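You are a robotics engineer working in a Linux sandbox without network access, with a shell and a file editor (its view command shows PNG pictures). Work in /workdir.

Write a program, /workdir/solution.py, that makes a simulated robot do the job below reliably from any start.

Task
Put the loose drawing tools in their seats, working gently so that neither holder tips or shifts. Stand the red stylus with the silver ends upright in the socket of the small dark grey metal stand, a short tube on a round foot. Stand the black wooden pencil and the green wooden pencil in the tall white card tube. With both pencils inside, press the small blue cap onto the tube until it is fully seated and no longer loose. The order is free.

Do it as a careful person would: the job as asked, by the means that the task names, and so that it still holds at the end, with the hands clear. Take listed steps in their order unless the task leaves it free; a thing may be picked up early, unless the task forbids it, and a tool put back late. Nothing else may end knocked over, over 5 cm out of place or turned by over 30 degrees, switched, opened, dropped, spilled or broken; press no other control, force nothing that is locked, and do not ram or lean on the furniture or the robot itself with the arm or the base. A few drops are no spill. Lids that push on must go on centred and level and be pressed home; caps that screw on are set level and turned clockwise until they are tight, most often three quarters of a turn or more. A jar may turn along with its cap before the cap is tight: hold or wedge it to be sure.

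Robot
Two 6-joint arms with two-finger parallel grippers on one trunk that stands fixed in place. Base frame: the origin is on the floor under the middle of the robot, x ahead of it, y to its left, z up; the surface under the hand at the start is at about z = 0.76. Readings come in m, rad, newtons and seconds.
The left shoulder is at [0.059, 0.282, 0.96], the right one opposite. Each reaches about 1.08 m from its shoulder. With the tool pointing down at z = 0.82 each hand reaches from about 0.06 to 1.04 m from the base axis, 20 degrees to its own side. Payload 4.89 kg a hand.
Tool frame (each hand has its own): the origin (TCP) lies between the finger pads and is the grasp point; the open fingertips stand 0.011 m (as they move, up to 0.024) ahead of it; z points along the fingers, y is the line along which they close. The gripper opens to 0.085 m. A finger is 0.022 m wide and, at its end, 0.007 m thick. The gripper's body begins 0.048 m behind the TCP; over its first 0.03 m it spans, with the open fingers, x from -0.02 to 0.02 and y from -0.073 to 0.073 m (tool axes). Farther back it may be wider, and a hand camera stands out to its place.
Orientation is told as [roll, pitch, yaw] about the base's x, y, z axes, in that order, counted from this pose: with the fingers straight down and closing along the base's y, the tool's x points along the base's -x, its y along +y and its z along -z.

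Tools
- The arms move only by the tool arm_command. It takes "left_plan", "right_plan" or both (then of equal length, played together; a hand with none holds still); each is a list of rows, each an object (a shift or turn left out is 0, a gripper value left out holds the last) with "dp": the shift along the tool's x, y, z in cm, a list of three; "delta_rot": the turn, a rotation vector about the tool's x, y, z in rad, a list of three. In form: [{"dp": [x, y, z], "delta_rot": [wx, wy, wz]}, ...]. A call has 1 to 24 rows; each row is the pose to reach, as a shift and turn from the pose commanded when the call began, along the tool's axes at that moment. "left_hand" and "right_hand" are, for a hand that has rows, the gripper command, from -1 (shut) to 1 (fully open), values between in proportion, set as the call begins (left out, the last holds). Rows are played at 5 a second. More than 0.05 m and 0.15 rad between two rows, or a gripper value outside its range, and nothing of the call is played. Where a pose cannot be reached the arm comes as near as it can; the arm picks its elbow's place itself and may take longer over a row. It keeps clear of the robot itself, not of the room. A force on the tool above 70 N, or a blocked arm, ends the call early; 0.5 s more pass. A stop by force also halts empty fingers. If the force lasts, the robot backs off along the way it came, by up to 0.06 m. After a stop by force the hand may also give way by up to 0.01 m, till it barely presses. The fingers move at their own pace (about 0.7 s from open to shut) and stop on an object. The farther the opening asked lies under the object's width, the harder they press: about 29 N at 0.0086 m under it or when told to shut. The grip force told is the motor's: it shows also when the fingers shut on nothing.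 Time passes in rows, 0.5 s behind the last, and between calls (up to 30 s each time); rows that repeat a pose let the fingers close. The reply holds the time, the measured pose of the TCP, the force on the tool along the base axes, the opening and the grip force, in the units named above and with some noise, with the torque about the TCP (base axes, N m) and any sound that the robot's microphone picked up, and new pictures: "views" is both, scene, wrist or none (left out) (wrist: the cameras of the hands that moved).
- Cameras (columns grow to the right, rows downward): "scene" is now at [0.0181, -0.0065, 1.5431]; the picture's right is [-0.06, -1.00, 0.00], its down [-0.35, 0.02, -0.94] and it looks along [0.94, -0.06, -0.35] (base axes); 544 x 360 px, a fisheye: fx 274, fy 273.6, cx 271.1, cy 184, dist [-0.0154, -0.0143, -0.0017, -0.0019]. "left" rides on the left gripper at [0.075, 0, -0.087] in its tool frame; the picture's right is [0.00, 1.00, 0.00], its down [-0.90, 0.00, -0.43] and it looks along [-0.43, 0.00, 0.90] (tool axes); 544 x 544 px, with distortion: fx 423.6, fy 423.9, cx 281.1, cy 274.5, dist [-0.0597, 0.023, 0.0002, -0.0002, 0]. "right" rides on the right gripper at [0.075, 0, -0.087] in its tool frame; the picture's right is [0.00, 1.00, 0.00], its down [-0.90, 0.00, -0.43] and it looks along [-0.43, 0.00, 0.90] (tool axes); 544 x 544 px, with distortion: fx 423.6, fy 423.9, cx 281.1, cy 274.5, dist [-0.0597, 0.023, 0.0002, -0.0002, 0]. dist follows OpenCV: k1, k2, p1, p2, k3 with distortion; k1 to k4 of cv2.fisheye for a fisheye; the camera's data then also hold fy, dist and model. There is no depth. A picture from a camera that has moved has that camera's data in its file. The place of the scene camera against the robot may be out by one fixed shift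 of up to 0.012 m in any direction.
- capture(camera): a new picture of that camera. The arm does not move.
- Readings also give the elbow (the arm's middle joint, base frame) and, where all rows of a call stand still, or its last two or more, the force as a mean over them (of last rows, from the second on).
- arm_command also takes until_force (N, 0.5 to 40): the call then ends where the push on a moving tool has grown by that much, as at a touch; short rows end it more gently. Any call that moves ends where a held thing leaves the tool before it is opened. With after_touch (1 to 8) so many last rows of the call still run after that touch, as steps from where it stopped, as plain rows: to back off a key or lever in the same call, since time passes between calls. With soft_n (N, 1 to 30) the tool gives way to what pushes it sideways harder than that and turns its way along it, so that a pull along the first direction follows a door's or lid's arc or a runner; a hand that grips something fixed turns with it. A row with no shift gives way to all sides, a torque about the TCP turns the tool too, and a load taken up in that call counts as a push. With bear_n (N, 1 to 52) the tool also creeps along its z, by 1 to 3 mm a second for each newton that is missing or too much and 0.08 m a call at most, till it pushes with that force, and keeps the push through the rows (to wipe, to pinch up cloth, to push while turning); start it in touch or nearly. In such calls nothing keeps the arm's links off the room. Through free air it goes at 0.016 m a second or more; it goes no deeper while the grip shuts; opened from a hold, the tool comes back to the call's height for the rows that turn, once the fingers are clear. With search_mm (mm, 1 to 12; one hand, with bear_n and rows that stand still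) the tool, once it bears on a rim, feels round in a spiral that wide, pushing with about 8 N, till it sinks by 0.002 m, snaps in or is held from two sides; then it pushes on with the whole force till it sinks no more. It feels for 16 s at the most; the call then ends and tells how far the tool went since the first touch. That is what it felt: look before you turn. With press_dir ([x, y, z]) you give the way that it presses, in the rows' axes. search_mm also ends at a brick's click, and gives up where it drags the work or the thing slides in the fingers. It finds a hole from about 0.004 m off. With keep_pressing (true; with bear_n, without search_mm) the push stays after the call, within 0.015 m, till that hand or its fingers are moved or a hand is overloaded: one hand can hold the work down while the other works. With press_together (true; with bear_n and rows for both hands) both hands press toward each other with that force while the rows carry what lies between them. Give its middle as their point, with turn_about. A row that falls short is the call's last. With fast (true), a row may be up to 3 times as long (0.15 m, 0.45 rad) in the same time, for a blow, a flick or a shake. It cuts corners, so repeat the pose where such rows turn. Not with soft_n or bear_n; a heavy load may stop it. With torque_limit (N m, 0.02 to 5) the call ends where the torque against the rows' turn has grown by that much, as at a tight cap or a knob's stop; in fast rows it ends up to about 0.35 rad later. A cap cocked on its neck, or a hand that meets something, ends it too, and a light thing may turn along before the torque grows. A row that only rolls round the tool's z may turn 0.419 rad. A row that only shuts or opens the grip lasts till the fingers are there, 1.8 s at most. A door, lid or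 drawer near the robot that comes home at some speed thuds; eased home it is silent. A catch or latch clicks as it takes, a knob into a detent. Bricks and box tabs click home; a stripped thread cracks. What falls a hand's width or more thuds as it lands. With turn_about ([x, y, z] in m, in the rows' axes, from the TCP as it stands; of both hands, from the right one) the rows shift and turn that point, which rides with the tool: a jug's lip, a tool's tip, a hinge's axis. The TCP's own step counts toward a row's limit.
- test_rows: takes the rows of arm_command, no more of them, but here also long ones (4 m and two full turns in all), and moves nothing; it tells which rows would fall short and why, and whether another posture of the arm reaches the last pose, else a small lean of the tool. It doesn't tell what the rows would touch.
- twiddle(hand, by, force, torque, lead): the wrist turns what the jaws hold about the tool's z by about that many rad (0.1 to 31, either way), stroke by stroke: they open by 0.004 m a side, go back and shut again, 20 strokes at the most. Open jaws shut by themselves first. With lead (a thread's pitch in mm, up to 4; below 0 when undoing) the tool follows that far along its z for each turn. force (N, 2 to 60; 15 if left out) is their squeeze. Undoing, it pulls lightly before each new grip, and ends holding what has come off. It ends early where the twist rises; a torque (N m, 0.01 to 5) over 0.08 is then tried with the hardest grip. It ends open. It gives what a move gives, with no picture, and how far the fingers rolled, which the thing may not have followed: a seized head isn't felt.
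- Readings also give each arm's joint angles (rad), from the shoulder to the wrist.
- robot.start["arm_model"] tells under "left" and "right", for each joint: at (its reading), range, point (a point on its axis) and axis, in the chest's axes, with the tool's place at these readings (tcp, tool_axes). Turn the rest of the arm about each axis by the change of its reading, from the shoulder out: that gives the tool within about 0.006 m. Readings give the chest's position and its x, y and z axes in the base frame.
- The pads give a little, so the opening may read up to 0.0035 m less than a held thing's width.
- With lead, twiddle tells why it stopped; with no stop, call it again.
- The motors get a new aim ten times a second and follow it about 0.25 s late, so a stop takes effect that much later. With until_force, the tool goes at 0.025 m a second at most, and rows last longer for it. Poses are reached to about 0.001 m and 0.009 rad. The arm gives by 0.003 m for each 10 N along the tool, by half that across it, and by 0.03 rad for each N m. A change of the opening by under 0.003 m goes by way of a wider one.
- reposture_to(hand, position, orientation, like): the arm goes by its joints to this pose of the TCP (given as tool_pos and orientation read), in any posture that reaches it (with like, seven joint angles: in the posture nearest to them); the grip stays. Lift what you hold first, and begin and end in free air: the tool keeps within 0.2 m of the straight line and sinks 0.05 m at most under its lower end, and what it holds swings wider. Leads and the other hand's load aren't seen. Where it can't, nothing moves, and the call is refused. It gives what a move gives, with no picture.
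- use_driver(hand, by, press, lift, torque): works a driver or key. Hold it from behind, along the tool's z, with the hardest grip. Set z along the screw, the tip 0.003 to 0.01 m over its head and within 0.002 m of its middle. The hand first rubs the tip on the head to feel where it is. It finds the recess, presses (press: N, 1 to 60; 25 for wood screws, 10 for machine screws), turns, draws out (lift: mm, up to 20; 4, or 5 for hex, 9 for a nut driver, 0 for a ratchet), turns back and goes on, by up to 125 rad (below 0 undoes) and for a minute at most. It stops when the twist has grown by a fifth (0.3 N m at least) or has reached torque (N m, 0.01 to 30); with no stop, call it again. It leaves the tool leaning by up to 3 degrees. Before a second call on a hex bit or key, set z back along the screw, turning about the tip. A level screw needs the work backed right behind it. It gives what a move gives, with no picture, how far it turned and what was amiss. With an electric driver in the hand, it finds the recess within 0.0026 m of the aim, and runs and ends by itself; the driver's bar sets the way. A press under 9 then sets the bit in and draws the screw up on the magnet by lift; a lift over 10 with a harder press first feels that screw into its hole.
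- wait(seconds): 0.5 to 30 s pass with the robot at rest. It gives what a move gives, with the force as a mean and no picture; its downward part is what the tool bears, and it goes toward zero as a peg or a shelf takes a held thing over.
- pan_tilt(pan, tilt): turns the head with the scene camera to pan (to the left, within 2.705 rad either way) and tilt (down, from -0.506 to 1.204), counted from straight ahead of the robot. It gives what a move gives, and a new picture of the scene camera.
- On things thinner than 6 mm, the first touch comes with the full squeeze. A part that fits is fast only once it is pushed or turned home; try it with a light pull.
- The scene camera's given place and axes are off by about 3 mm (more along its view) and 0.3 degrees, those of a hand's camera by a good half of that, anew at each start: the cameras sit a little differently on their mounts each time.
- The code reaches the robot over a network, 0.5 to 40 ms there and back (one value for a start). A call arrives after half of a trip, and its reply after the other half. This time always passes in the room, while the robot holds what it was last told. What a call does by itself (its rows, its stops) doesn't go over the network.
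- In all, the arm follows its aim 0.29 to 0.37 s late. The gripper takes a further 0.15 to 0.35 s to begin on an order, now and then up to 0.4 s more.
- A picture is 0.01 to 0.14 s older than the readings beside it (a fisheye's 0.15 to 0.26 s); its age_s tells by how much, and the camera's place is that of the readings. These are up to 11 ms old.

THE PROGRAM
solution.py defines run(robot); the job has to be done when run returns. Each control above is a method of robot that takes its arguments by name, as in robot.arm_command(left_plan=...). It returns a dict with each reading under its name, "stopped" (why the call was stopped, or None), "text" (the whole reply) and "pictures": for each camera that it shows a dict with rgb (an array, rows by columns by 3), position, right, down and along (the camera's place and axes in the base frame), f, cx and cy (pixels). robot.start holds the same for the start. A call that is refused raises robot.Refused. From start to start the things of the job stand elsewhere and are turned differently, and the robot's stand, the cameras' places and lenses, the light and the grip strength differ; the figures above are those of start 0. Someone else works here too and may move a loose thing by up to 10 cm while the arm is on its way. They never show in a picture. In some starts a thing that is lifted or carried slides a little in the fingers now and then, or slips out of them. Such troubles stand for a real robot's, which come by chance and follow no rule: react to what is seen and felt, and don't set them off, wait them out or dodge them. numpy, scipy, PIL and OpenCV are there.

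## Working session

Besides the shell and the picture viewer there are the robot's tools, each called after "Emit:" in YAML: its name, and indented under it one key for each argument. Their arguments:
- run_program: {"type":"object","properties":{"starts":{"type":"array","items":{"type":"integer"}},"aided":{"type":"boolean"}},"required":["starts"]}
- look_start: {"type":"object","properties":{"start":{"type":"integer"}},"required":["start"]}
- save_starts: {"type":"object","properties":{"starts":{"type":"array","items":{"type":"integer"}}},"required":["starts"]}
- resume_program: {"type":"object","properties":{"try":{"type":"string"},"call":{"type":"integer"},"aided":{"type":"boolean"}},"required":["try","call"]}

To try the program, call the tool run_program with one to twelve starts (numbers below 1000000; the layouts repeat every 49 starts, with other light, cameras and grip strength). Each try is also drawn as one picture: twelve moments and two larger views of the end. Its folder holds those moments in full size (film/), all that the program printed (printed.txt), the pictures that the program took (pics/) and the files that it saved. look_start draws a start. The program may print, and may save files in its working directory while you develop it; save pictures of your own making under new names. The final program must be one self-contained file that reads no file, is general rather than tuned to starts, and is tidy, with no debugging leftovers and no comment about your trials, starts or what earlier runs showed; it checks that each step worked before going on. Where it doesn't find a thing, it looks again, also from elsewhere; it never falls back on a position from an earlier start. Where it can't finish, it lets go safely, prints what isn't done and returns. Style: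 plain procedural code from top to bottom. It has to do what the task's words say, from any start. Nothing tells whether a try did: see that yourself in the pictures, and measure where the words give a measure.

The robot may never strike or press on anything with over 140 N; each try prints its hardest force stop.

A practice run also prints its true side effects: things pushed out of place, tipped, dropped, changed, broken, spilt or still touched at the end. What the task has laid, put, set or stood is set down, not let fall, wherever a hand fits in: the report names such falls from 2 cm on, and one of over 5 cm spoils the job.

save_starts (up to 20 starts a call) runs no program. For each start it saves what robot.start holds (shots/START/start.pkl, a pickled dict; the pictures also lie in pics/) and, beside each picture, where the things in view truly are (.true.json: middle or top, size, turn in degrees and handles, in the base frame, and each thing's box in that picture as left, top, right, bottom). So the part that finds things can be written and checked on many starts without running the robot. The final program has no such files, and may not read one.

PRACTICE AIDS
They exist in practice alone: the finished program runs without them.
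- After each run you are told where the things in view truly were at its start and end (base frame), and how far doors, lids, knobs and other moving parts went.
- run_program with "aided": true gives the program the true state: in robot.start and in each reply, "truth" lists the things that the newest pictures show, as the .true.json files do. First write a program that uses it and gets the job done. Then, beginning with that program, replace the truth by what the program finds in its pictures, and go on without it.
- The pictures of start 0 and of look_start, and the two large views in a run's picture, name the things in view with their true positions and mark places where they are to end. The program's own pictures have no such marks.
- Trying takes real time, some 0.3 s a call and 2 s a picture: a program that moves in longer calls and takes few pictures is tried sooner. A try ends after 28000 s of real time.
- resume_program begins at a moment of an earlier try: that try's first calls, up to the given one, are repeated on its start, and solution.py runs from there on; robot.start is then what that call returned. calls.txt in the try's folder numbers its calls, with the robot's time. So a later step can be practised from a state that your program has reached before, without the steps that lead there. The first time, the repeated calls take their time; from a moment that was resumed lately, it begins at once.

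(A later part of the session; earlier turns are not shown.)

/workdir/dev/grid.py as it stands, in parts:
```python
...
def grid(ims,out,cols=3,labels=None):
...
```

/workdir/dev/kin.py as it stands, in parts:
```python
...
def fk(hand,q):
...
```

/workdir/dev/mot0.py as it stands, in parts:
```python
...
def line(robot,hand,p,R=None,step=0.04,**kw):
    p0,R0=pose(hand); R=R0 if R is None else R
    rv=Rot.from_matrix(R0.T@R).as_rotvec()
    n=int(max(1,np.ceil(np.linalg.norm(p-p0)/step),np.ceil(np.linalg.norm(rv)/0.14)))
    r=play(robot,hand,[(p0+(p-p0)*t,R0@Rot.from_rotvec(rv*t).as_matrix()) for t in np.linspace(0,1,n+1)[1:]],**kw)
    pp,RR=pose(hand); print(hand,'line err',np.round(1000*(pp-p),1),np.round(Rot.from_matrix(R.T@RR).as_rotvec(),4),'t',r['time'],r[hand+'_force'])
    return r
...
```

View /workdir/viz/a.png

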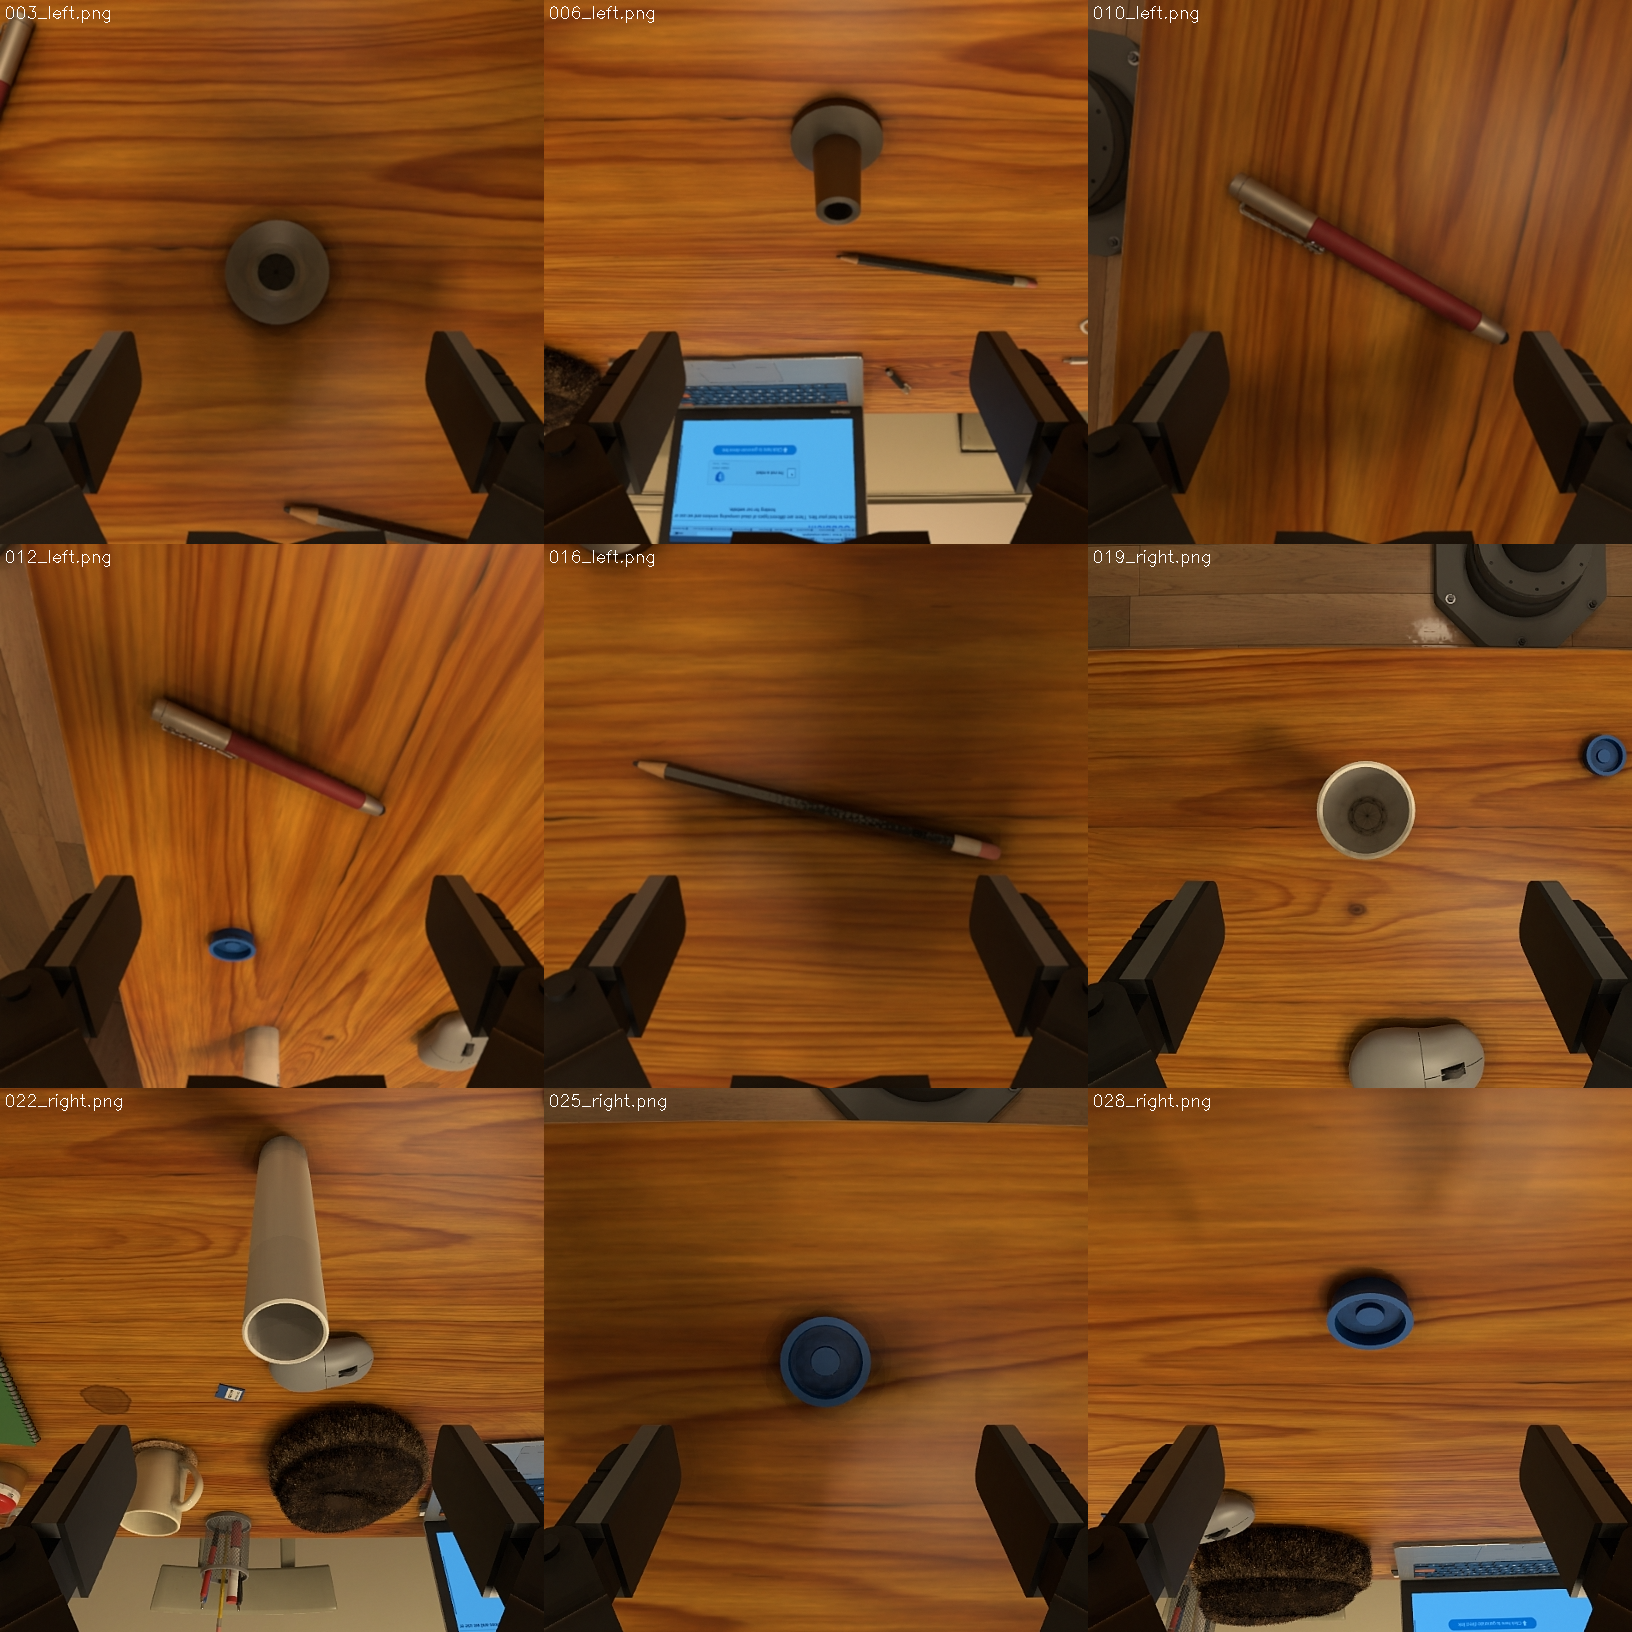

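View /workdir/viz/b.png

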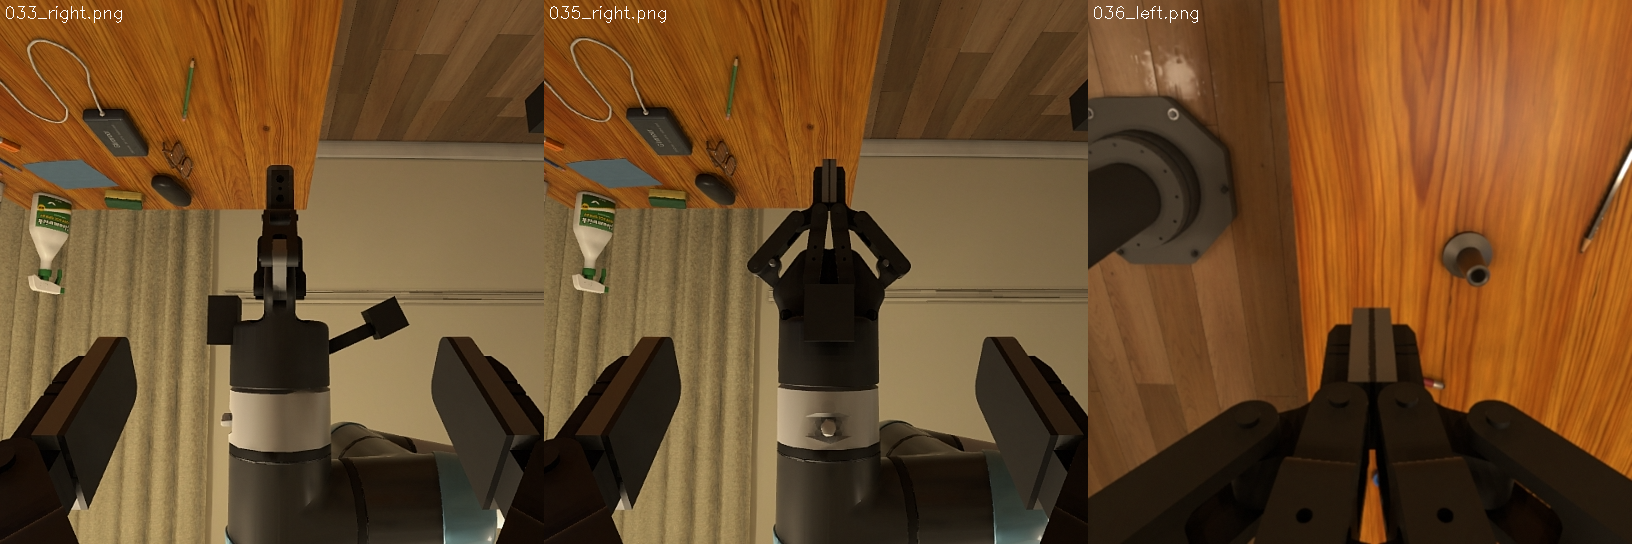

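```bash
cd /workdir; cat > dev/cam.py <<'E'
import numpy as np, cv2, pickle
def axes(p): return np.column_stack([p['right'],p['down'],p['along']])
def project(p,X):
    c=(np.asarray(X,float)-p['position'])@axes(p)
    x,y=c[...,0]/c[...,2],c[...,1]/c[...,2]; k=p['dist']; r2=x*x+y*y
    g=1+k[0]*r2+k[1]*r2*r2
    return np.stack([p['cx']+p['f']*(x*g+2*k[2]*x*y+k[3]*(r2+2*x*x)),p['cy']+p['fy']*(y*g+k[2]*(r2+2*y*y)+2*k[3]*x*y)],-1)
def ortho(p,o,u,v,nu,nv,res):
    a,b=np.meshgrid((np.arange(nu)-nu/2)*res,(np.arange(nv)-nv/2)*res)
    uv=project(p,np.array(o)+a[...,None]*np.array(u)+b[...,None]*np.array(v)).astype(np.float32)
    im=cv2.remap(p['rgb'],uv[...,0],uv[...,1],cv2.INTER_CUBIC)
    return im
def ticks(im,res,step=0.005):
    im=im.copy(); h,w=im.shape[:2]; s=step/res
    for k in range(-60,61):
        x=int(w/2+k*s); y=int(h/2+k*s); L=12 if k%2==0 else 6
        cv2.line(im,(x,0),(x,L),(255,255,0),1); cv2.line(im,(0,y),(L,y),(255,255,0),1)
    return im
E
cd dev; cat > z.py <<'E'
from cam import *; from grid import grid
L=lambda n: pickle.load(open(f'../runs/003_start8/{n}.pkl','rb'))
g=lambda im:(255*(im/255.)**0.55).astype(np.uint8)
ims=[]
r=0.0001
ims.append(ticks(g(ortho(L('stand_top')[0],[0.692,0.112,0.81],[1,0,0],[0,-1,0],540,540,r)),r))
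ims.append(ticks(g(ortho(L('tube_top')[0],[0.671,-0.401,0.96],[1,0,0],[0,-1,0],540,540,r)),r))
ims.append(ticks(g(ortho(L('cap_top')[0],[0.62,-0.2,0.77],[1,0,0],[0,-1,0],540,540,r)),r))
ims.append(ticks(g(ortho(L('cap_side')[0],[0.62,-0.2,0.765],[0,-1,0],[0,0,-1],540,540,r)),r))
ims.append(ticks(g(ortho(L('stand_side')[0],[0.692,0.112,0.785],[0,-1,0],[0,0,-1],540,540,1.6*r)),1.6*r))
p,rd=L('grip_side'); print(rd['left_tool_pos'])
ims.append(ticks(g(ortho(p,np.array(rd['left_tool_pos'])+[0,0,.08],[1,0,0],[0,0,-1],540,540,5*r)),5*r,0.01))
grid(ims,'../viz/a.png',3)
y=np.radians(160); u=np.array([np.cos(y),np.sin(y),0]); v=np.cross(u,[0,0,1])
a=ticks(g(ortho(L('sty_top')[0],[0.625,-0.032,0.765],u,v,1600,260,1.25*r)),1.25*r)
y=np.radians(-104); u=np.array([np.cos(y),np.sin(y),0]); v=np.cross(u,[0,0,1])
b=ticks(g(ortho(L('pen_top')[0],[0.826,0.201,0.764],u,v,1600,260,1.25*r)),1.25*r)
grid([a,b],'../viz/b.png',1)
E
python3 z.py
```

```text
Traceback (most recent call last):
  File "/workdir/dev/z.py", line 11, in <module>
    p,rd=L('grip_side'); print(rd['left_tool_pos'])
                               ~~^^^^^^^^^^^^^^^^^
KeyError: 'left_tool_pos'
```

View /workdir/viz/a.png

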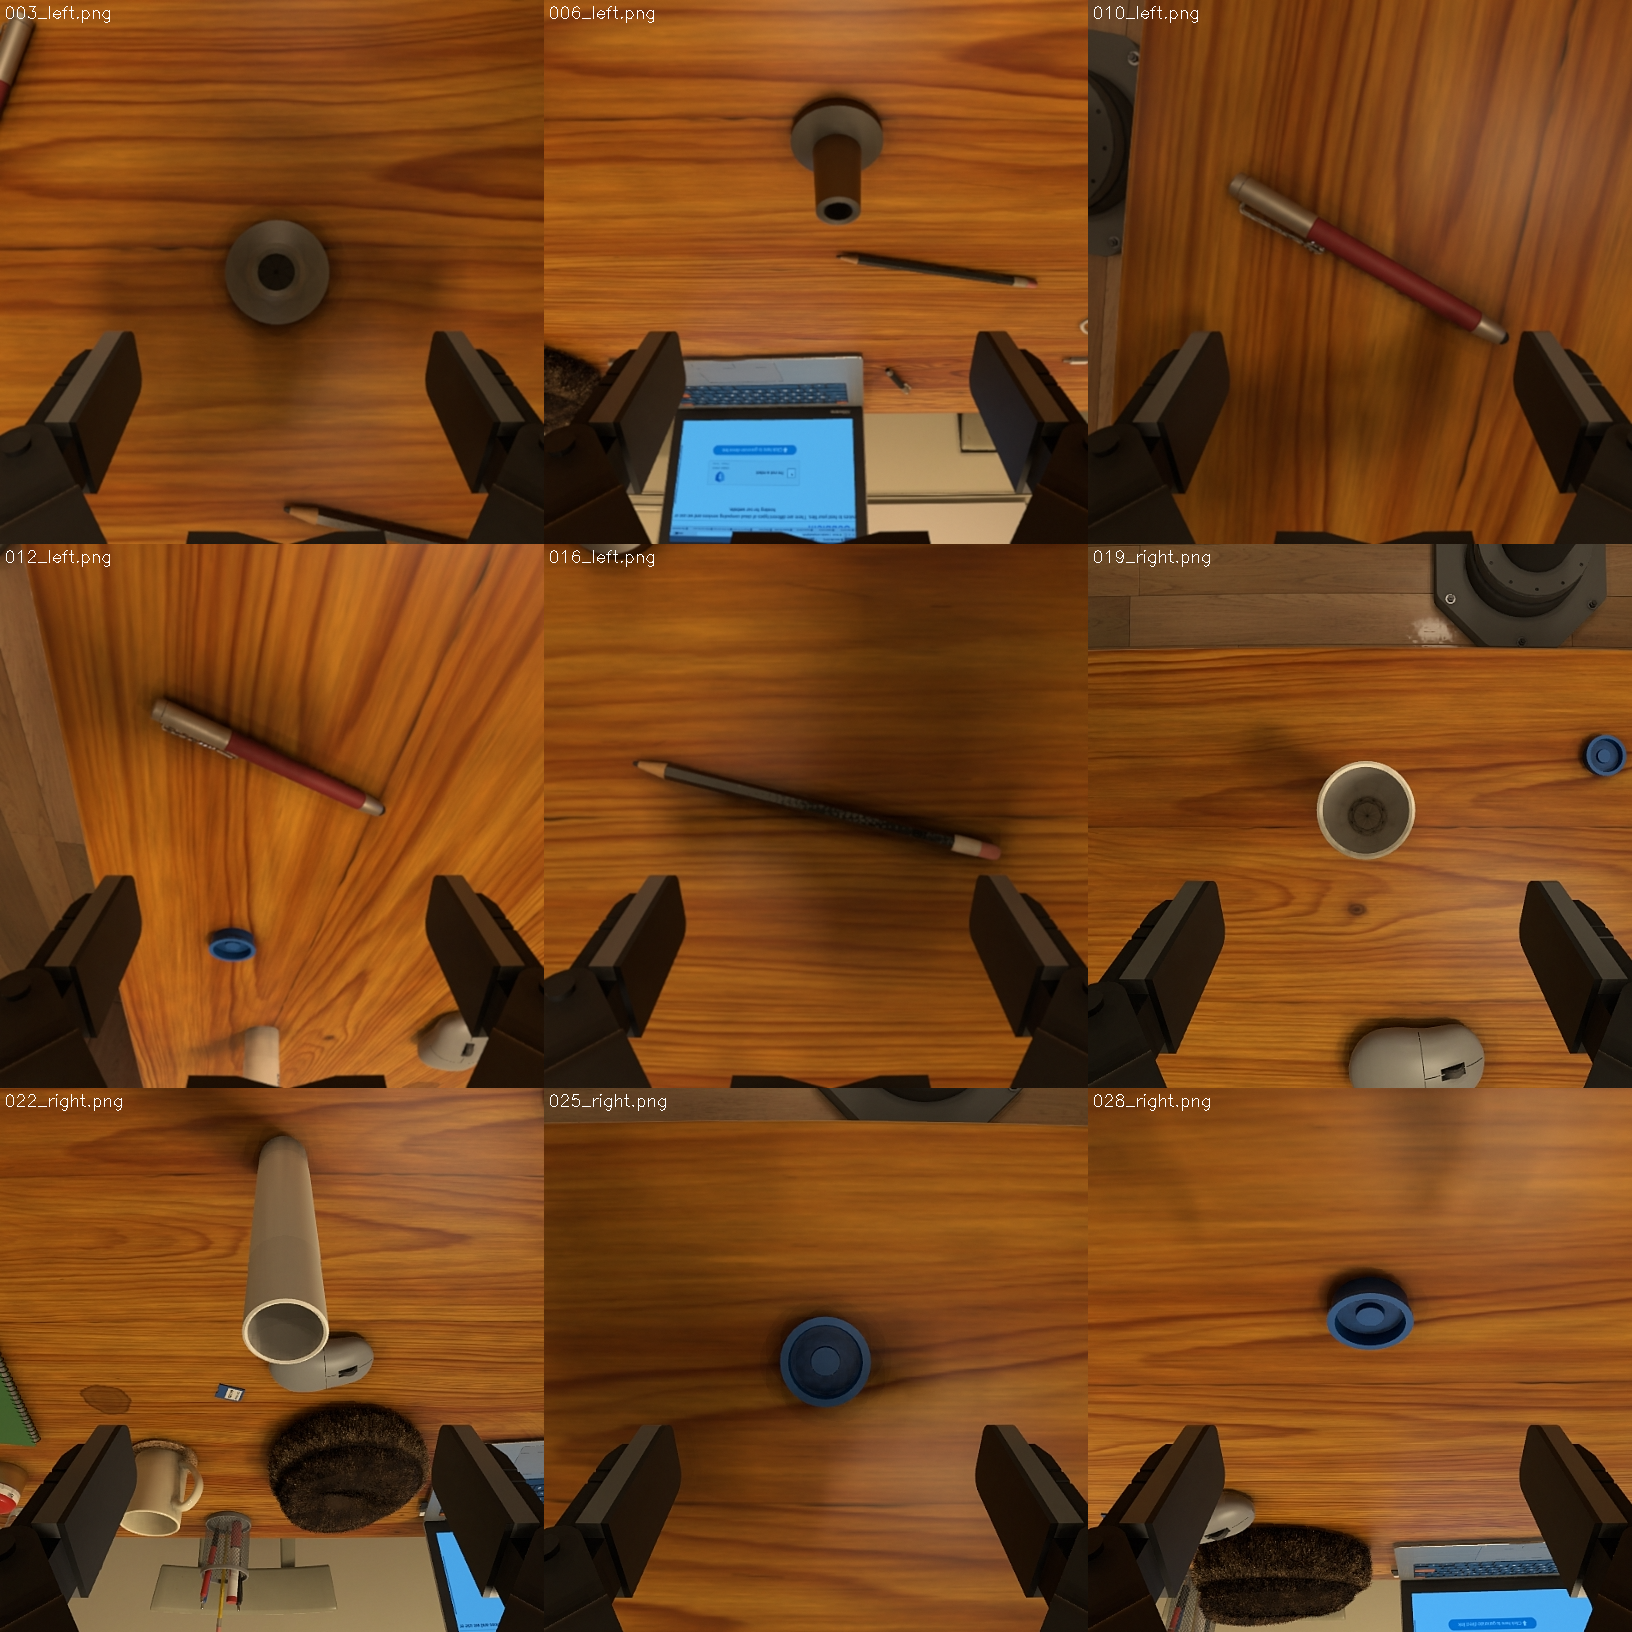

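View /workdir/viz/b.png

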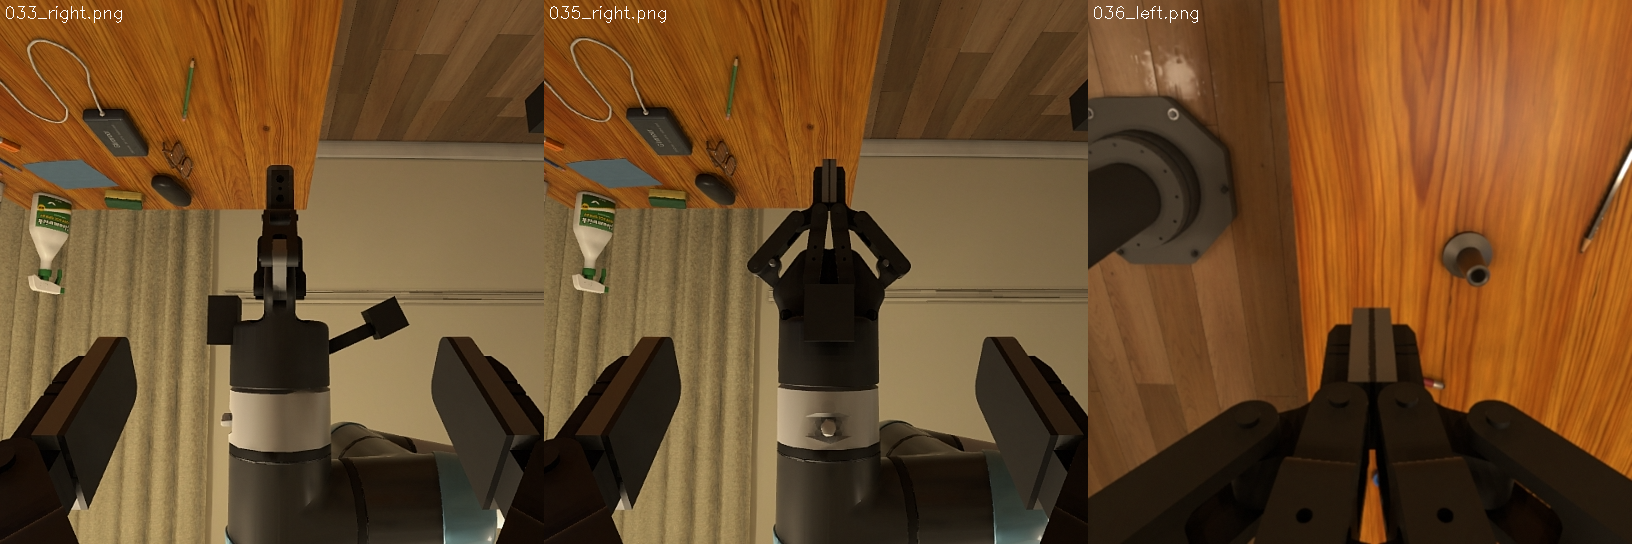

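```bash
cd /workdir/dev; sed -i "s/p,rd=L('grip_side'); print(rd\['left_tool_pos'\])/p,rd=L('grip_side'); print({k:v for k,v in rd.items() if k!='truth'}); rd={'left_tool_pos':[0.6012,0.2025,1.0536]}/" z.py; python3 z.py
```

```text
{'stopped': None, 'text': 'taken', 'taken': ''}
```

View /workdir/viz/a.png

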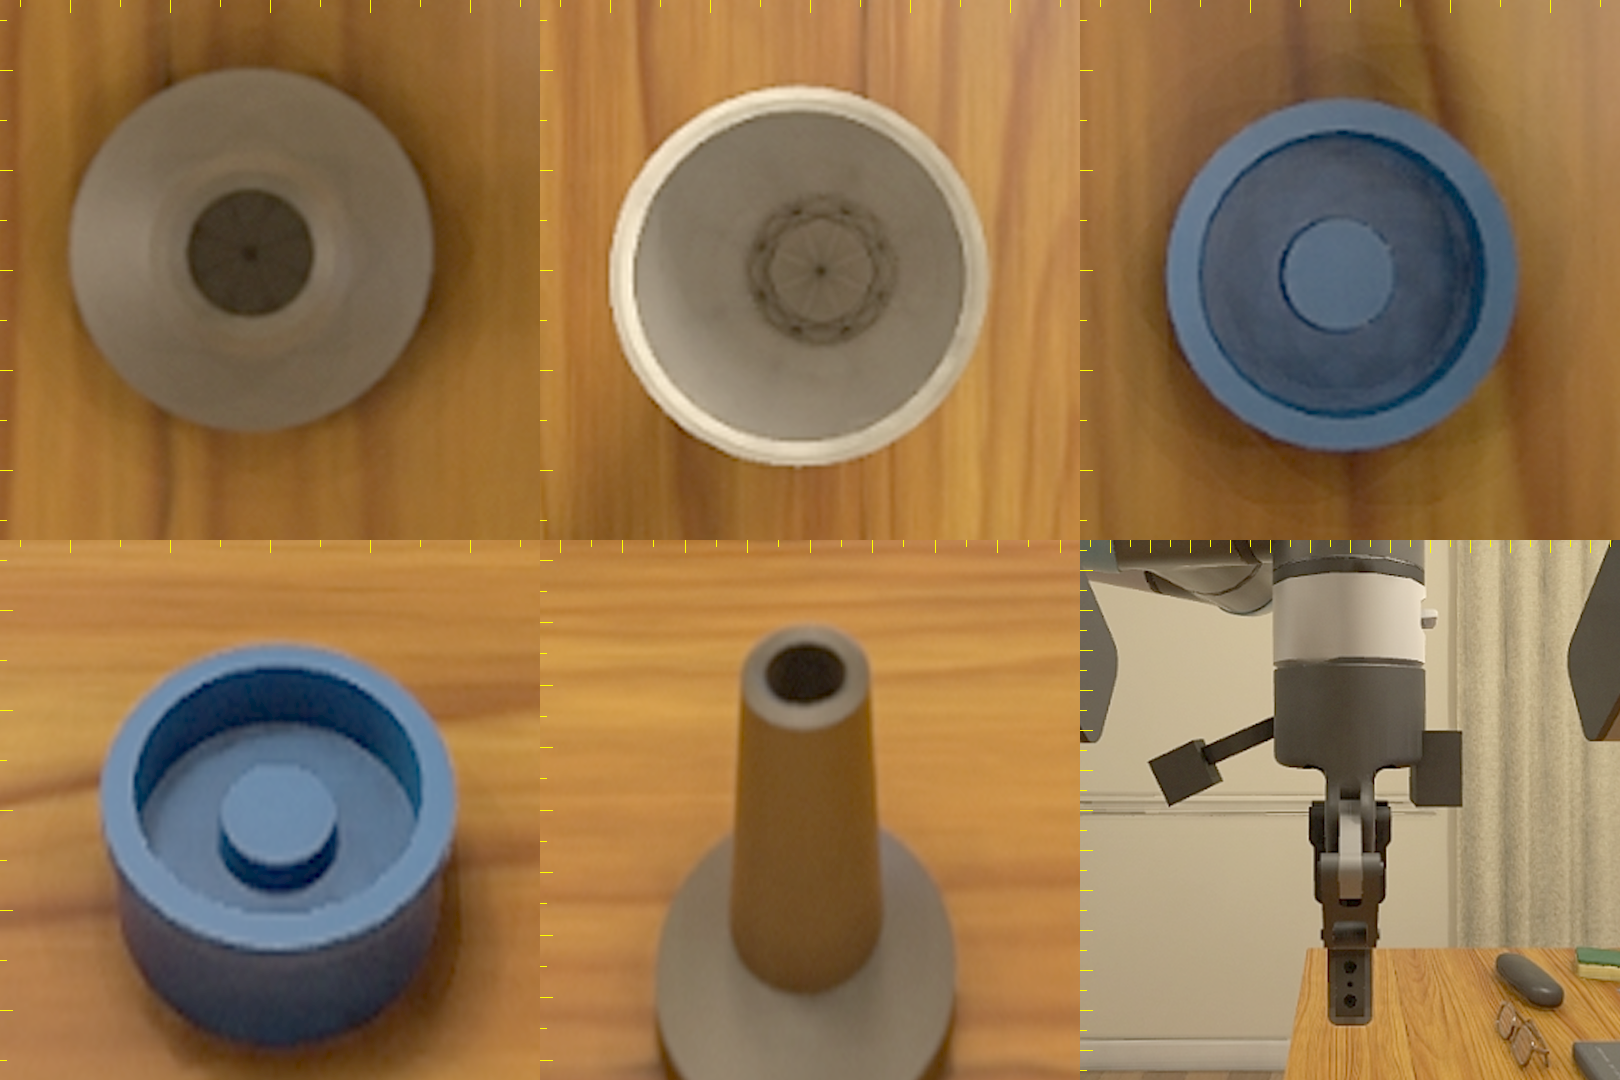

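View /workdir/viz/b.png

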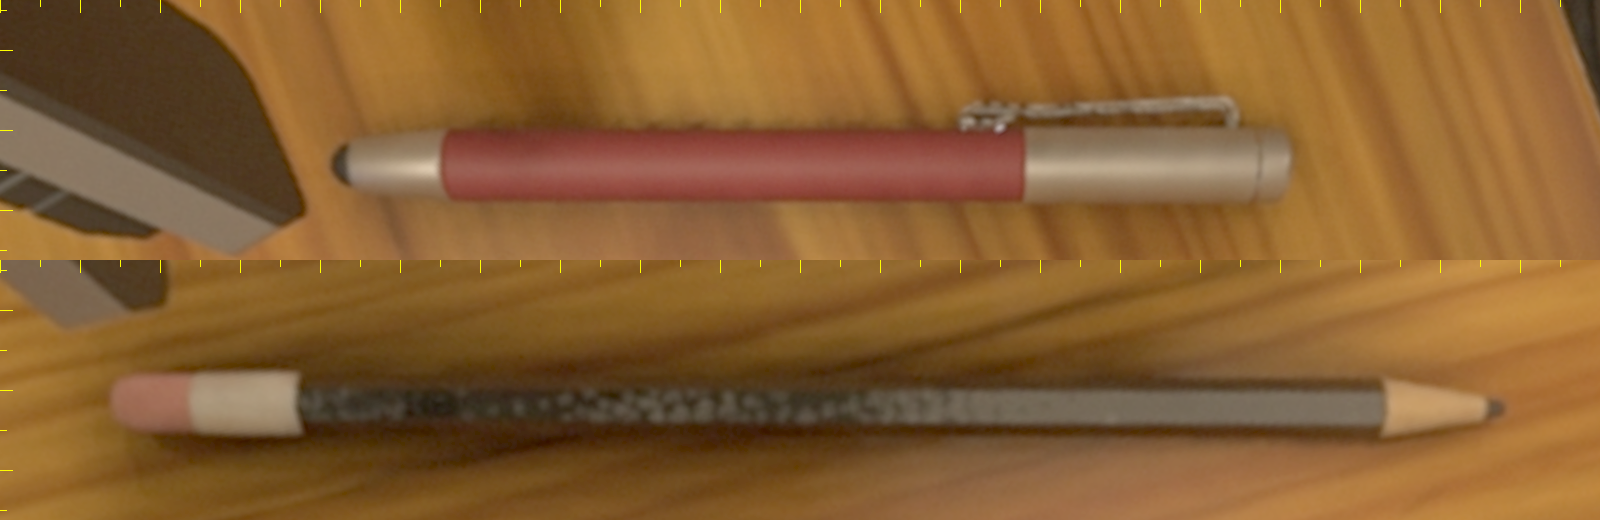

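```bash
cd /workdir/dev; cat > p1_head.py <<'E'
"""Stand the stylus in its stand, put both pencils in the card tube and press the cap home."""
from types import SimpleNamespace

import cv2
import numpy as np
from scipy.spatial.transform import Rotation

UP = np.array([0.0, 0.0, 1.0])
TABLE = 0.76

# The arms: link lengths, joint limits with a margin, and the hand camera's nominal place.
SIDE = {"left": 1.0, "right": -1.0}
OTHER = {"left": "right", "right": "left"}
ARM_BASE = np.array([0.06, 0.42, 0.96])
UPPER_ARM, FOREARM, WRIST_OFFSET, WRIST_LINK, TOOL_LINK = 0.425, 0.3922, 0.134, 0.1, 0.242
JOINT_LOW = np.array([-2.9, -1.55, 0.22, -1.05, 0.35, -3.02])
JOINT_HIGH = np.array([2.9, 1.85, 2.75, 4.65, 2.79, 3.02])
TOOL_DOWN = np.diag([-1.0, 1.0, -1.0])
CAMERA_PLACE = np.array([0.075, 0.0, -0.087])
CAMERA_LEAN = 0.4436
FULL_OPENING = 0.085
PAD_HALF_WIDTH = 0.011
CEILING = 1.6


class Trouble(Exception):
    """A step did not go as it should; the text says what was seen or felt."""


# ---------------------------------------------------------------- geometry

def unit(v):
    return np.asarray(v, float) / np.linalg.norm(v)


def heading(angle):
    return np.array([np.cos(angle), np.sin(angle), 0.0])


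def bearing(v):
    return np.arctan2(v[1], v[0])


def turn(vector):
    return Rotation.from_rotvec(vector).as_matrix()


def turn_between(a, b):
    """The smallest turn that takes direction a to direction b."""
    axis = np.cross(a, b)
    return turn(axis / max(np.linalg.norm(axis), 1e-12) * np.arctan2(np.linalg.norm(axis), a @ b))


def tool_axes(azimuth, tilt, spin=0.0):
    """Fingers tilted from straight down toward an azimuth; with no spin the camera trails."""
    return turn(azimuth * UP) @ turn([0, -tilt, 0]) @ TOOL_DOWN @ turn(spin * UP)


def finger_reach(opening):
    """How far the fingertips stand ahead of the TCP at this opening."""
    return np.sqrt(0.057 ** 2 - (opening / 2 - 0.006) ** 2) - 0.033


def arm_base(hand):
    return ARM_BASE * [1, SIDE[hand], 1]


def arm_frames(hand, q):
    """Joint centres, the inward direction and the tool pose for rows of joint angles."""
    side = SIDE[hand]
    pan, lift, bend, pitch, swing, roll = np.atleast_2d(q).T[:, :, None]
    out = np.hstack([np.cos(pan), -side * np.sin(pan), 0 * pan])
    inward = side * np.cross(out, UP)
    elbow = arm_base(hand) + UPPER_ARM * (np.sin(lift) * out + np.cos(lift) * UP)
    wrist = elbow + FOREARM * (np.sin(lift + bend) * out + np.cos(lift + bend) * UP)
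    slope = lift + bend - pitch
    link = np.cos(slope) * out - np.sin(slope) * UP
    knuckle = wrist + WRIST_OFFSET * inward + WRIST_LINK * link
    z = np.cos(swing) * inward - np.sin(swing) * (np.sin(slope) * out + np.cos(slope) * UP)
    x = side * np.sin(roll) * np.cross(z, link) - np.cos(roll) * link
    return SimpleNamespace(elbow=elbow, wrist=wrist, knuckle=knuckle, inward=inward, link=link,
                           tcp=knuckle + TOOL_LINK * z, axes=np.stack([x, np.cross(z, x), z], -1))


def solve_arm(hand, pose):
    """Joint angles (elbow up) that give this tool pose, or None where there are none."""
    side, (place, axes) = SIDE[hand], pose
    x, z = axes[:, 0], axes[:, 2]
    knuckle = place - TOOL_LINK * z - arm_base(hand)
    radius = np.hypot(*knuckle[:2])
    if radius < 2 * WRIST_OFFSET:
        return None
    azimuth = bearing(knuckle) + side * np.arcsin(WRIST_OFFSET / radius)
    out, inward = heading(azimuth), heading(azimuth - side * np.pi / 2)
    slope = np.arctan2(-z @ out, -z[2])
    link = np.cos(slope) * out - np.sin(slope) * UP
    wrist = knuckle - WRIST_LINK * link
    cosine = ((wrist @ out) ** 2 + wrist[2] ** 2 - UPPER_ARM ** 2 - FOREARM ** 2) / (2 * UPPER_ARM * FOREARM)
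    if abs(cosine) > 1:
        return None
    bend = np.arccos(cosine)
    lift = np.arctan2(wrist @ out, wrist[2]) - np.arctan2(FOREARM * np.sin(bend), UPPER_ARM + FOREARM * cosine)
    q = np.array([-side * azimuth, lift, bend, (lift + bend - slope + 1.33) % (2 * np.pi) - 1.33,
                  np.arccos(np.clip(z @ inward, -1, 1)), np.arctan2(side * x @ np.cross(z, link), -x @ link)])
    return q if np.all((q > JOINT_LOW) & (q < JOINT_HIGH)) else None


def straight(start, end, step, turn_step=0.12):
    """Poses along the straight line from one pose (left out) to another."""
    shift, twist = end[0] - start[0], Rotation.from_matrix(start[1].T @ end[1]).as_rotvec()
    count = int(np.ceil(max(np.linalg.norm(shift) / step, np.linalg.norm(twist) / turn_step, 1e-6)))
    return [(start[0] + shift * t, start[1] @ turn(twist * t)) for t in np.arange(1, count + 1) / count]


def shifted(pose, shift):
    return pose[0] + shift, pose[1]

E
cat > exp2.py <<'E'
import pickle
S={}
def pose(hand):
    r=S['r']; return np.array(r[hand+'_tool_pos']), Rotation.from_euler('xyz',r[hand+'_orientation']).as_matrix()@TOOL_DOWN
def joints(hand): return np.delete(S['r'][hand+'_joint angles'],2)
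def err(hand,t,tag=''):
    p,R=pose(hand); r=S['r']
    print(tag,hand,'err',np.round(1000*(p-t[0]),1),np.round(1000*Rotation.from_matrix(R@t[1].T).as_rotvec(),1),'t',r['time'],'F',r[hand+'_force'],'w',r[hand+'_grip_width'],r[hand+'_grip_force'],'z',p[2],r['stopped'] or '',[ (k,v) for k,v in r.items() if 'sound' in k or 'hear' in k])
def play(robot,hand,poses,hold=2,grip=None,**kw):
    p0,R0=pose(hand); poses=poses+poses[-1:]*hold
    if grip is not None: kw[hand+'_hand']=2*grip/0.085-1
    for i in range(0,len(poses),24):
        rows=[{'dp':(100*R0.T@(p-p0)).tolist(),'delta_rot':Rotation.from_matrix(R0.T@R).as_rotvec().tolist()} for p,R in poses[i:i+24]]
        S['r']=robot.arm_command(**{hand+'_plan':rows},**kw)
        if S['r']['stopped']: break
        p0,R0=poses[i:i+24][-1]
    err(hand,poses[-1])
    return S['r']
def goto(robot,hand,t,**kw):
    q0=joints(hand); q1=solve_arm(hand,t); assert q1 is not None,t
    for n in range(2,200):
        f=arm_frames(hand,q0+(q1-q0)*np.linspace(0,1,n)[:,None]); ps=list(zip(f.tcp,f.axes))
        if all(np.linalg.norm(a[0]-b[0])<0.04 and Rotation.from_matrix(a[1].T@b[1]).magnitude()<0.13 for a,b in zip(ps,ps[1:])): break
    return play(robot,hand,ps[1:],**kw)
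def line(robot,hand,t,step=0.02,**kw): return play(robot,hand,straight(pose(hand),t,step),**kw)
def grip(robot,hand,w): return play(robot,hand,[pose(hand)],hold=5,grip=w)
def view(target,dist,az,lean,spin=0):
    R=tool_axes(az,lean)@turn(spin*UP)@turn([0,CAMERA_LEAN,0])
    al=np.array([-np.sin(CAMERA_LEAN),0,np.cos(CAMERA_LEAN)])
    return np.array(target)-dist*R@al-R@CAMERA_PLACE,R
def shot(robot,cam):
    r=robot.capture(camera=cam)
    print('  shot',cam,[(t['name'][:9],t['centre'],t['yaw'],t['tilt']) for t in r.get('truth',[]) if 'centre' in t])
    return r['pictures'][cam]
d=np.radians
E
cat > exp2run.py <<'E'
def run(robot):
    S['r']=robot.start
    H='left'
    goto(robot,'right',(np.array([0.45,-0.7,1.2]),tool_axes(0,0)))
    t=(np.array([0.7,0.3,0.85]),tool_axes(0,0))
    goto(robot,H,t,hold=0,grip=0.028)
    for k in range(3):
        S['r']=robot.wait(seconds=0.5); err(H,t,'wait')
    for k in range(3): line(robot,H,t)
    for k in range(3):
        t=shifted(t,[0.0005,0,0]); line(robot,H,t)
    line(robot,H,(np.array([0.7,0.3,0.79]),t[1]))
    r=line(robot,H,(np.array([0.7,0.3,0.775]),t[1]),step=0.001,until_force=2); print(r['text'][:900])
    t=pose(H); S['r']=robot.wait(seconds=0.5); err(H,t,'wait')
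    line(robot,H,shifted(pose(H),[0,0,0.05]))
    tube=np.array([0.671,-0.401,0.96])
    for c,y,off in (([0.826,0.201,0.764],-104,-0.006),([0.755,0.5,0.764],-107,0.006)):
        u=heading(d(y)); g=np.array(c)-u*(0.086-0.010+0.011); g[2]=0.76+0.024+0.0008
        R=tool_axes(d(y)+np.pi,0)
        goto(robot,H,(g+[0,0,0.1],R),grip=0.028); shot(robot,H)
        line(robot,H,(g+[0,0,0.01],R)); line(robot,H,(g,R),step=0.003)
        grip(robot,H,0); shot(robot,H)
        line(robot,H,(g+[0,0,0.1],R)); shot(robot,H)
        goto(robot,H,(np.array([0.65,0.1,1.15]),tool_axes(d(-35),d(60))))
        az=d(-55); R=tool_axes(az,d(90))
        p=tube-heading(az)*0.021+heading(az+d(90))*off; p[2]=0.96+0.173+0.02
        goto(robot,H,(p,R)); shot(robot,H)
        goto(robot,'right',view(tube+[0,0,0.06],0.3,d(35),d(65))); shot(robot,'right')
        p[2]=0.96+0.011+0.002
        line(robot,H,(p+[0,0,0.015],R),step=0.008,until_force=3); line(robot,H,(p,R),step=0.003,until_force=3); shot(robot,'right')
        r=grip(robot,H,0.025); print(r['text'][-600:]); shot(robot,'right')
        line(robot,H,(p+[0,0,0.05],R))
        goto(robot,H,(np.array([0.65,0.1,1.15]),tool_axes(d(-35),d(60))))
        goto(robot,'right',view(tube,0.17,0,0)); shot(robot,'right')
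        goto(robot,'right',(np.array([0.45,-0.7,1.2]),tool_axes(0,0)))
        goto(robot,H,(np.array([0.65,0.3,1.1]),tool_axes(0,0)))
E
cat p1_head.py exp2.py exp2run.py > ../solution.py; python3 -c "
exec(open('p1_head.py').read()); exec(open('exp2.py').read())
p,R=view([0,0,0],0.3,0,0); print(R@[-np.sin(CAMERA_LEAN),0,np.cos(CAMERA_LEAN)], p)
q=np.array([.2,.3,1.2,1.5,1.2,.7])
import kin
for h in SIDE:
  f=arm_frames(h,q); print(f.tcp-kin.fk(h,q)[0], abs(f.axes[0]-kin.fk(h,q)[1]).max(), solve_arm(h,(f.tcp[0],f.axes[0])))
print(solve_arm('right',view([0.671,-0.401,1.02],0.3,d(35),d(65))))
"
```

```text
[-8.47178692e-18  0.00000000e+00 -1.00000000e+00] [0.03040107 0.         0.18923098]
[[0. 0. 0.]] 0.0 [0.2 0.3 1.2 1.5 1.2 0.7]
[[0. 0. 0.]] 0.0 [0.2 0.3 1.2 1.5 1.2 0.7]
[-0.77615315 -0.2849386   2.03198925  1.89700825  0.89377641 -1.33413729]
```

Emit:
run_program:
  starts: [8]
  aided: true

```text
start 8: the program crashed; ended at 26 s after 17 calls; force stops 0; side effects: none; picture: runs/004_start8/film.png
truly, at the start (base frame, m): stylus middle [0.625, -0.032, 0.765], turned 160.0 degrees; stylus stand top [0.692, 0.112, 0.768], turned -179.0 degrees; drawing pencil middle [0.826, 0.201, 0.764], turned -104.0 degrees; pencil tube top [0.671, -0.401, 0.764], turned -90.0 degrees; drawing pencil middle [0.755, 0.5, 0.764], turned -107.0 degrees; card tube middle [0.671, -0.401, 0.86], turned -90.0 degrees; blue cap middle [0.62, -0.2, 0.765], turned -90.0 degrees; stylus stand middle [0.692, 0.112, 0.785], turned -179.0 degrees
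truly, at the end (base frame, m): stylus middle [0.625, -0.032, 0.765], turned 160.0 degrees; stylus stand top [0.692, 0.112, 0.768], turned -179.0 degrees; drawing pencil middle [0.826, 0.201, 0.764], turned -104.0 degrees; pencil tube top [0.671, -0.401, 0.764], turned -90.0 degrees; drawing pencil middle [0.755, 0.5, 0.764], turned -107.0 degrees; card tube middle [0.671, -0.401, 0.86], turned -90.0 degrees; stylus stand middle [0.692, 0.112, 0.785], turned -179.0 degrees; charging cord middle [0.973, 0.484, 0.762]; power bank middle [0.915, 0.62, 0.772], turned -90.0 degrees; trackpad middle [1.085, -0.006, 0.768], slid to -0.0 (shut 0.0, open 0.001); laptop middle [1.15, 0.0, 0.767], turned -85.0 degrees
truly, parts that move: left ctrl key slides from 0 (shut) to 1 (open) mm: -0 at the start, -0 to -0 on the way, -0 at the end; fn key slides from 0 (shut) to 1 (open) mm: -0 at the start, -0 to -0 on the way, -0 at the end; left shift key slides from 0 (shut) to 1 (open) mm: -0 at the start, -0 to -0 on the way, -0 at the end; left alt key slides from 0 (shut) to 1 (open) mm: -0 at the start, -0 to -0 on the way, -0 at the end; caps lock key slides from 0 (shut) to 1 (open) mm: -0 at the start, -0 to -0 on the way, -0 at the end; letter z key slides from 0 (shut) to 1 (open) mm: -0 at the start, -0 to -0 on the way, -0 at the end; trackpad slides from 0 (shut) to 1 (open) mm: -0 at the start, -0 to -0 on the way, -0 at the end; letter a key slides from 0 (shut) to 1 (open) mm: -0 at the start, -0 to -0 on the way, -0 at the end
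 t 12.4 F [0.2, 0.0, 0.1] w 0.0279 0.1 z 0.8502  []
 left err [ 0.  -0.1  0. ] [ 0. -2.  0.] t 13.6 F [-0.7, -1.3, -0.1] w 0.0279 0.0 z 0.85  []
 left err [-0.5 -1.1  0.4] [ 0. -2.  0.] t 14.8 F [-0.4, 0.9, 0.8] w 0.0279 0.1 z 0.8504  []
 left err [1.  0.  1.2] [ 0. -2.  0.] t 16.0 F [-0.2, -0.8, -0.2] w 0.0279 0.1 z 0.8512  []
 left err [-0.2  0.  -1.5] [0. 7. 0.] t 17.8 F [0.5, 0.3, -0.2] w 0.0279 0.1 z 0.7885  []
 left err [ 0.  -0.8  8.6] [0. 7. 0.] t 20.1 F [-0.8, 0.4, 0.6] w 0.0279 0.0 z 0.7836 stopped in row 9 (left hand): the force on the tool changed by as much as was asked; the commanded pose now lies on the row's line, as far along as the tool got []
time: 20.1
left_tool_pos: [0.7, 0.2992, 0.7836]
left_orientation: [0.0, 0.007, 0.0]
left_force: [-0.8, 0.4, 0.6]
left_torque: [0.02, -0.03, 0.03]
left_grip_width: 0.0279
left_grip_force: 0.0
left_joint angles: [-0.021, 0.649, 0.0, 1.689, 2.332, 1.571, -0.021]
left_elbow: [0.3172, 0.4168, 1.2981]
right_tool_pos: [0.449, -0.7025, 1.1966]
right_orientation: [0.0, 0.0, 0.0]
right_force: [-0.9, 0.2, -0.5]
right_torque: [-0.03, 0.01, -0.01]
right_grip_width: 0.0851
right_grip_force: 0.1
right_joint angles: [-0.911, -0.063, 0.0, 1.494, 1.431, 1.571, -0.911]
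right_elbow: [0.0463, -0.393, 1.3855]
left joints allow a turn about the tool's z of: [2.967, -2.967]
chest position: [-0.0002, 0.0, 0.96]
chest axes: [[1.0, 0.0, 0.0], [0.0, 1.0, 0.0], [0.0, 0.0, 1.0]]
head pan, tilt: [0.021, 0.682]
stopped in row 9 (left hand): the force on the tool changed by as much as was asked; the commanded pose now l
wait left err [-0.1  0.   0.1] [ 0. -9.  0.] t 21.1 F [0.3, -0.3, -0.1] w 0.0279 0.1 z 0.7837  []
 left err [ 0.6  0.9 -0.5] [0. 0. 0.] t 22.7 F [-0.6, -0.5, -0.2] w 0.0279 0.0 z 0.8332  []
 left err [-1.  -2.7  0.5] [ 1.7  6.8 -3.5] t 25.9 F [0.4, 0.0, 0.0] w 0.0279 0.0 z 0.8853  []
Traceback (most recent call last):
  File "solution.py", line 172, in run
    goto(robot,H,(g+[0,0,0.1],R),grip=0.028); shot(robot,H)
                                              ~~~~^^^^^^^^^
  File "solution.py", line 150, in shot
    print('  shot',cam,[(t['name'][:9],t['centre'],t['yaw'],t['tilt']) for t in r.get('truth',[]) if 'centre' in t])
                                                   ~^^^^^^^
KeyError: 'yaw'
```

```bash
cd /workdir; head -12 runs/004_start8/printed.txt
```

```text
 right err [-1.2 -2.7 -3.3] [0. 0. 0.] t 3.5 F [0.2, -0.6, -0.6] w 0.0851 0.1 z 1.1967  []
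 left err [-1.   6.6 -1.9] [-2.  0. -0.] t 5.8 F [0.4, -0.1, -0.6] w 0.0279 0.0 z 0.8481  []
wait left err [-0.6  6.8 -2.2] [ 0. -2.  0.] t 6.8 F [-0.5, -0.1, -0.4] w 0.0279 0.1 z 0.8478  []
wait left err [-0.6  6.8 -2.2] [ 0. -2.  0.] t 7.8 F [0.2, -0.3, 0.6] w 0.0279 0.0 z 0.8478  []
wait left err [-0.6  6.8 -2.2] [ 0. -2.  0.] t 8.9 F [-0.6, 0.4, -0.2] w 0.0279 0.0 z 0.8478  []
 left err [-0.3 -1.1  0.2] [ 0. -2.  0.] t 10.1 F [0.1, -0.7, 0.5] w 0.0279 0.0 z 0.8502  []
 left err [ 0.6 -2.1  0.2] [0. 7. 0.] t 11.2 F [0.1, 0.3, -0.5] w 0.0279 0.1 z 0.8502  []
 left err [ 0.6 -1.3  0.2] [ 0. -2.  0.] t 12.4 F [0.2, 0.0, 0.1] w 0.0279 0.1 z 0.8502  []
 left err [ 0.  -0.1  0. ] [ 0. -2.  0.] t 13.6 F [-0.7, -1.3, -0.1] w 0.0279 0.0 z 0.85  []
 left err [-0.5 -1.1  0.4] [ 0. -2.  0.] t 14.8 F [-0.4, 0.9, 0.8] w 0.0279 0.1 z 0.8504  []
 left err [1.  0.  1.2] [ 0. -2.  0.] t 16.0 F [-0.2, -0.8, -0.2] w 0.0279 0.1 z 0.8512  []
 left err [-0.2  0.  -1.5] [0. 7. 0.] t 17.8 F [0.5, 0.3, -0.2] w 0.0279 0.1 z 0.7885  []
```

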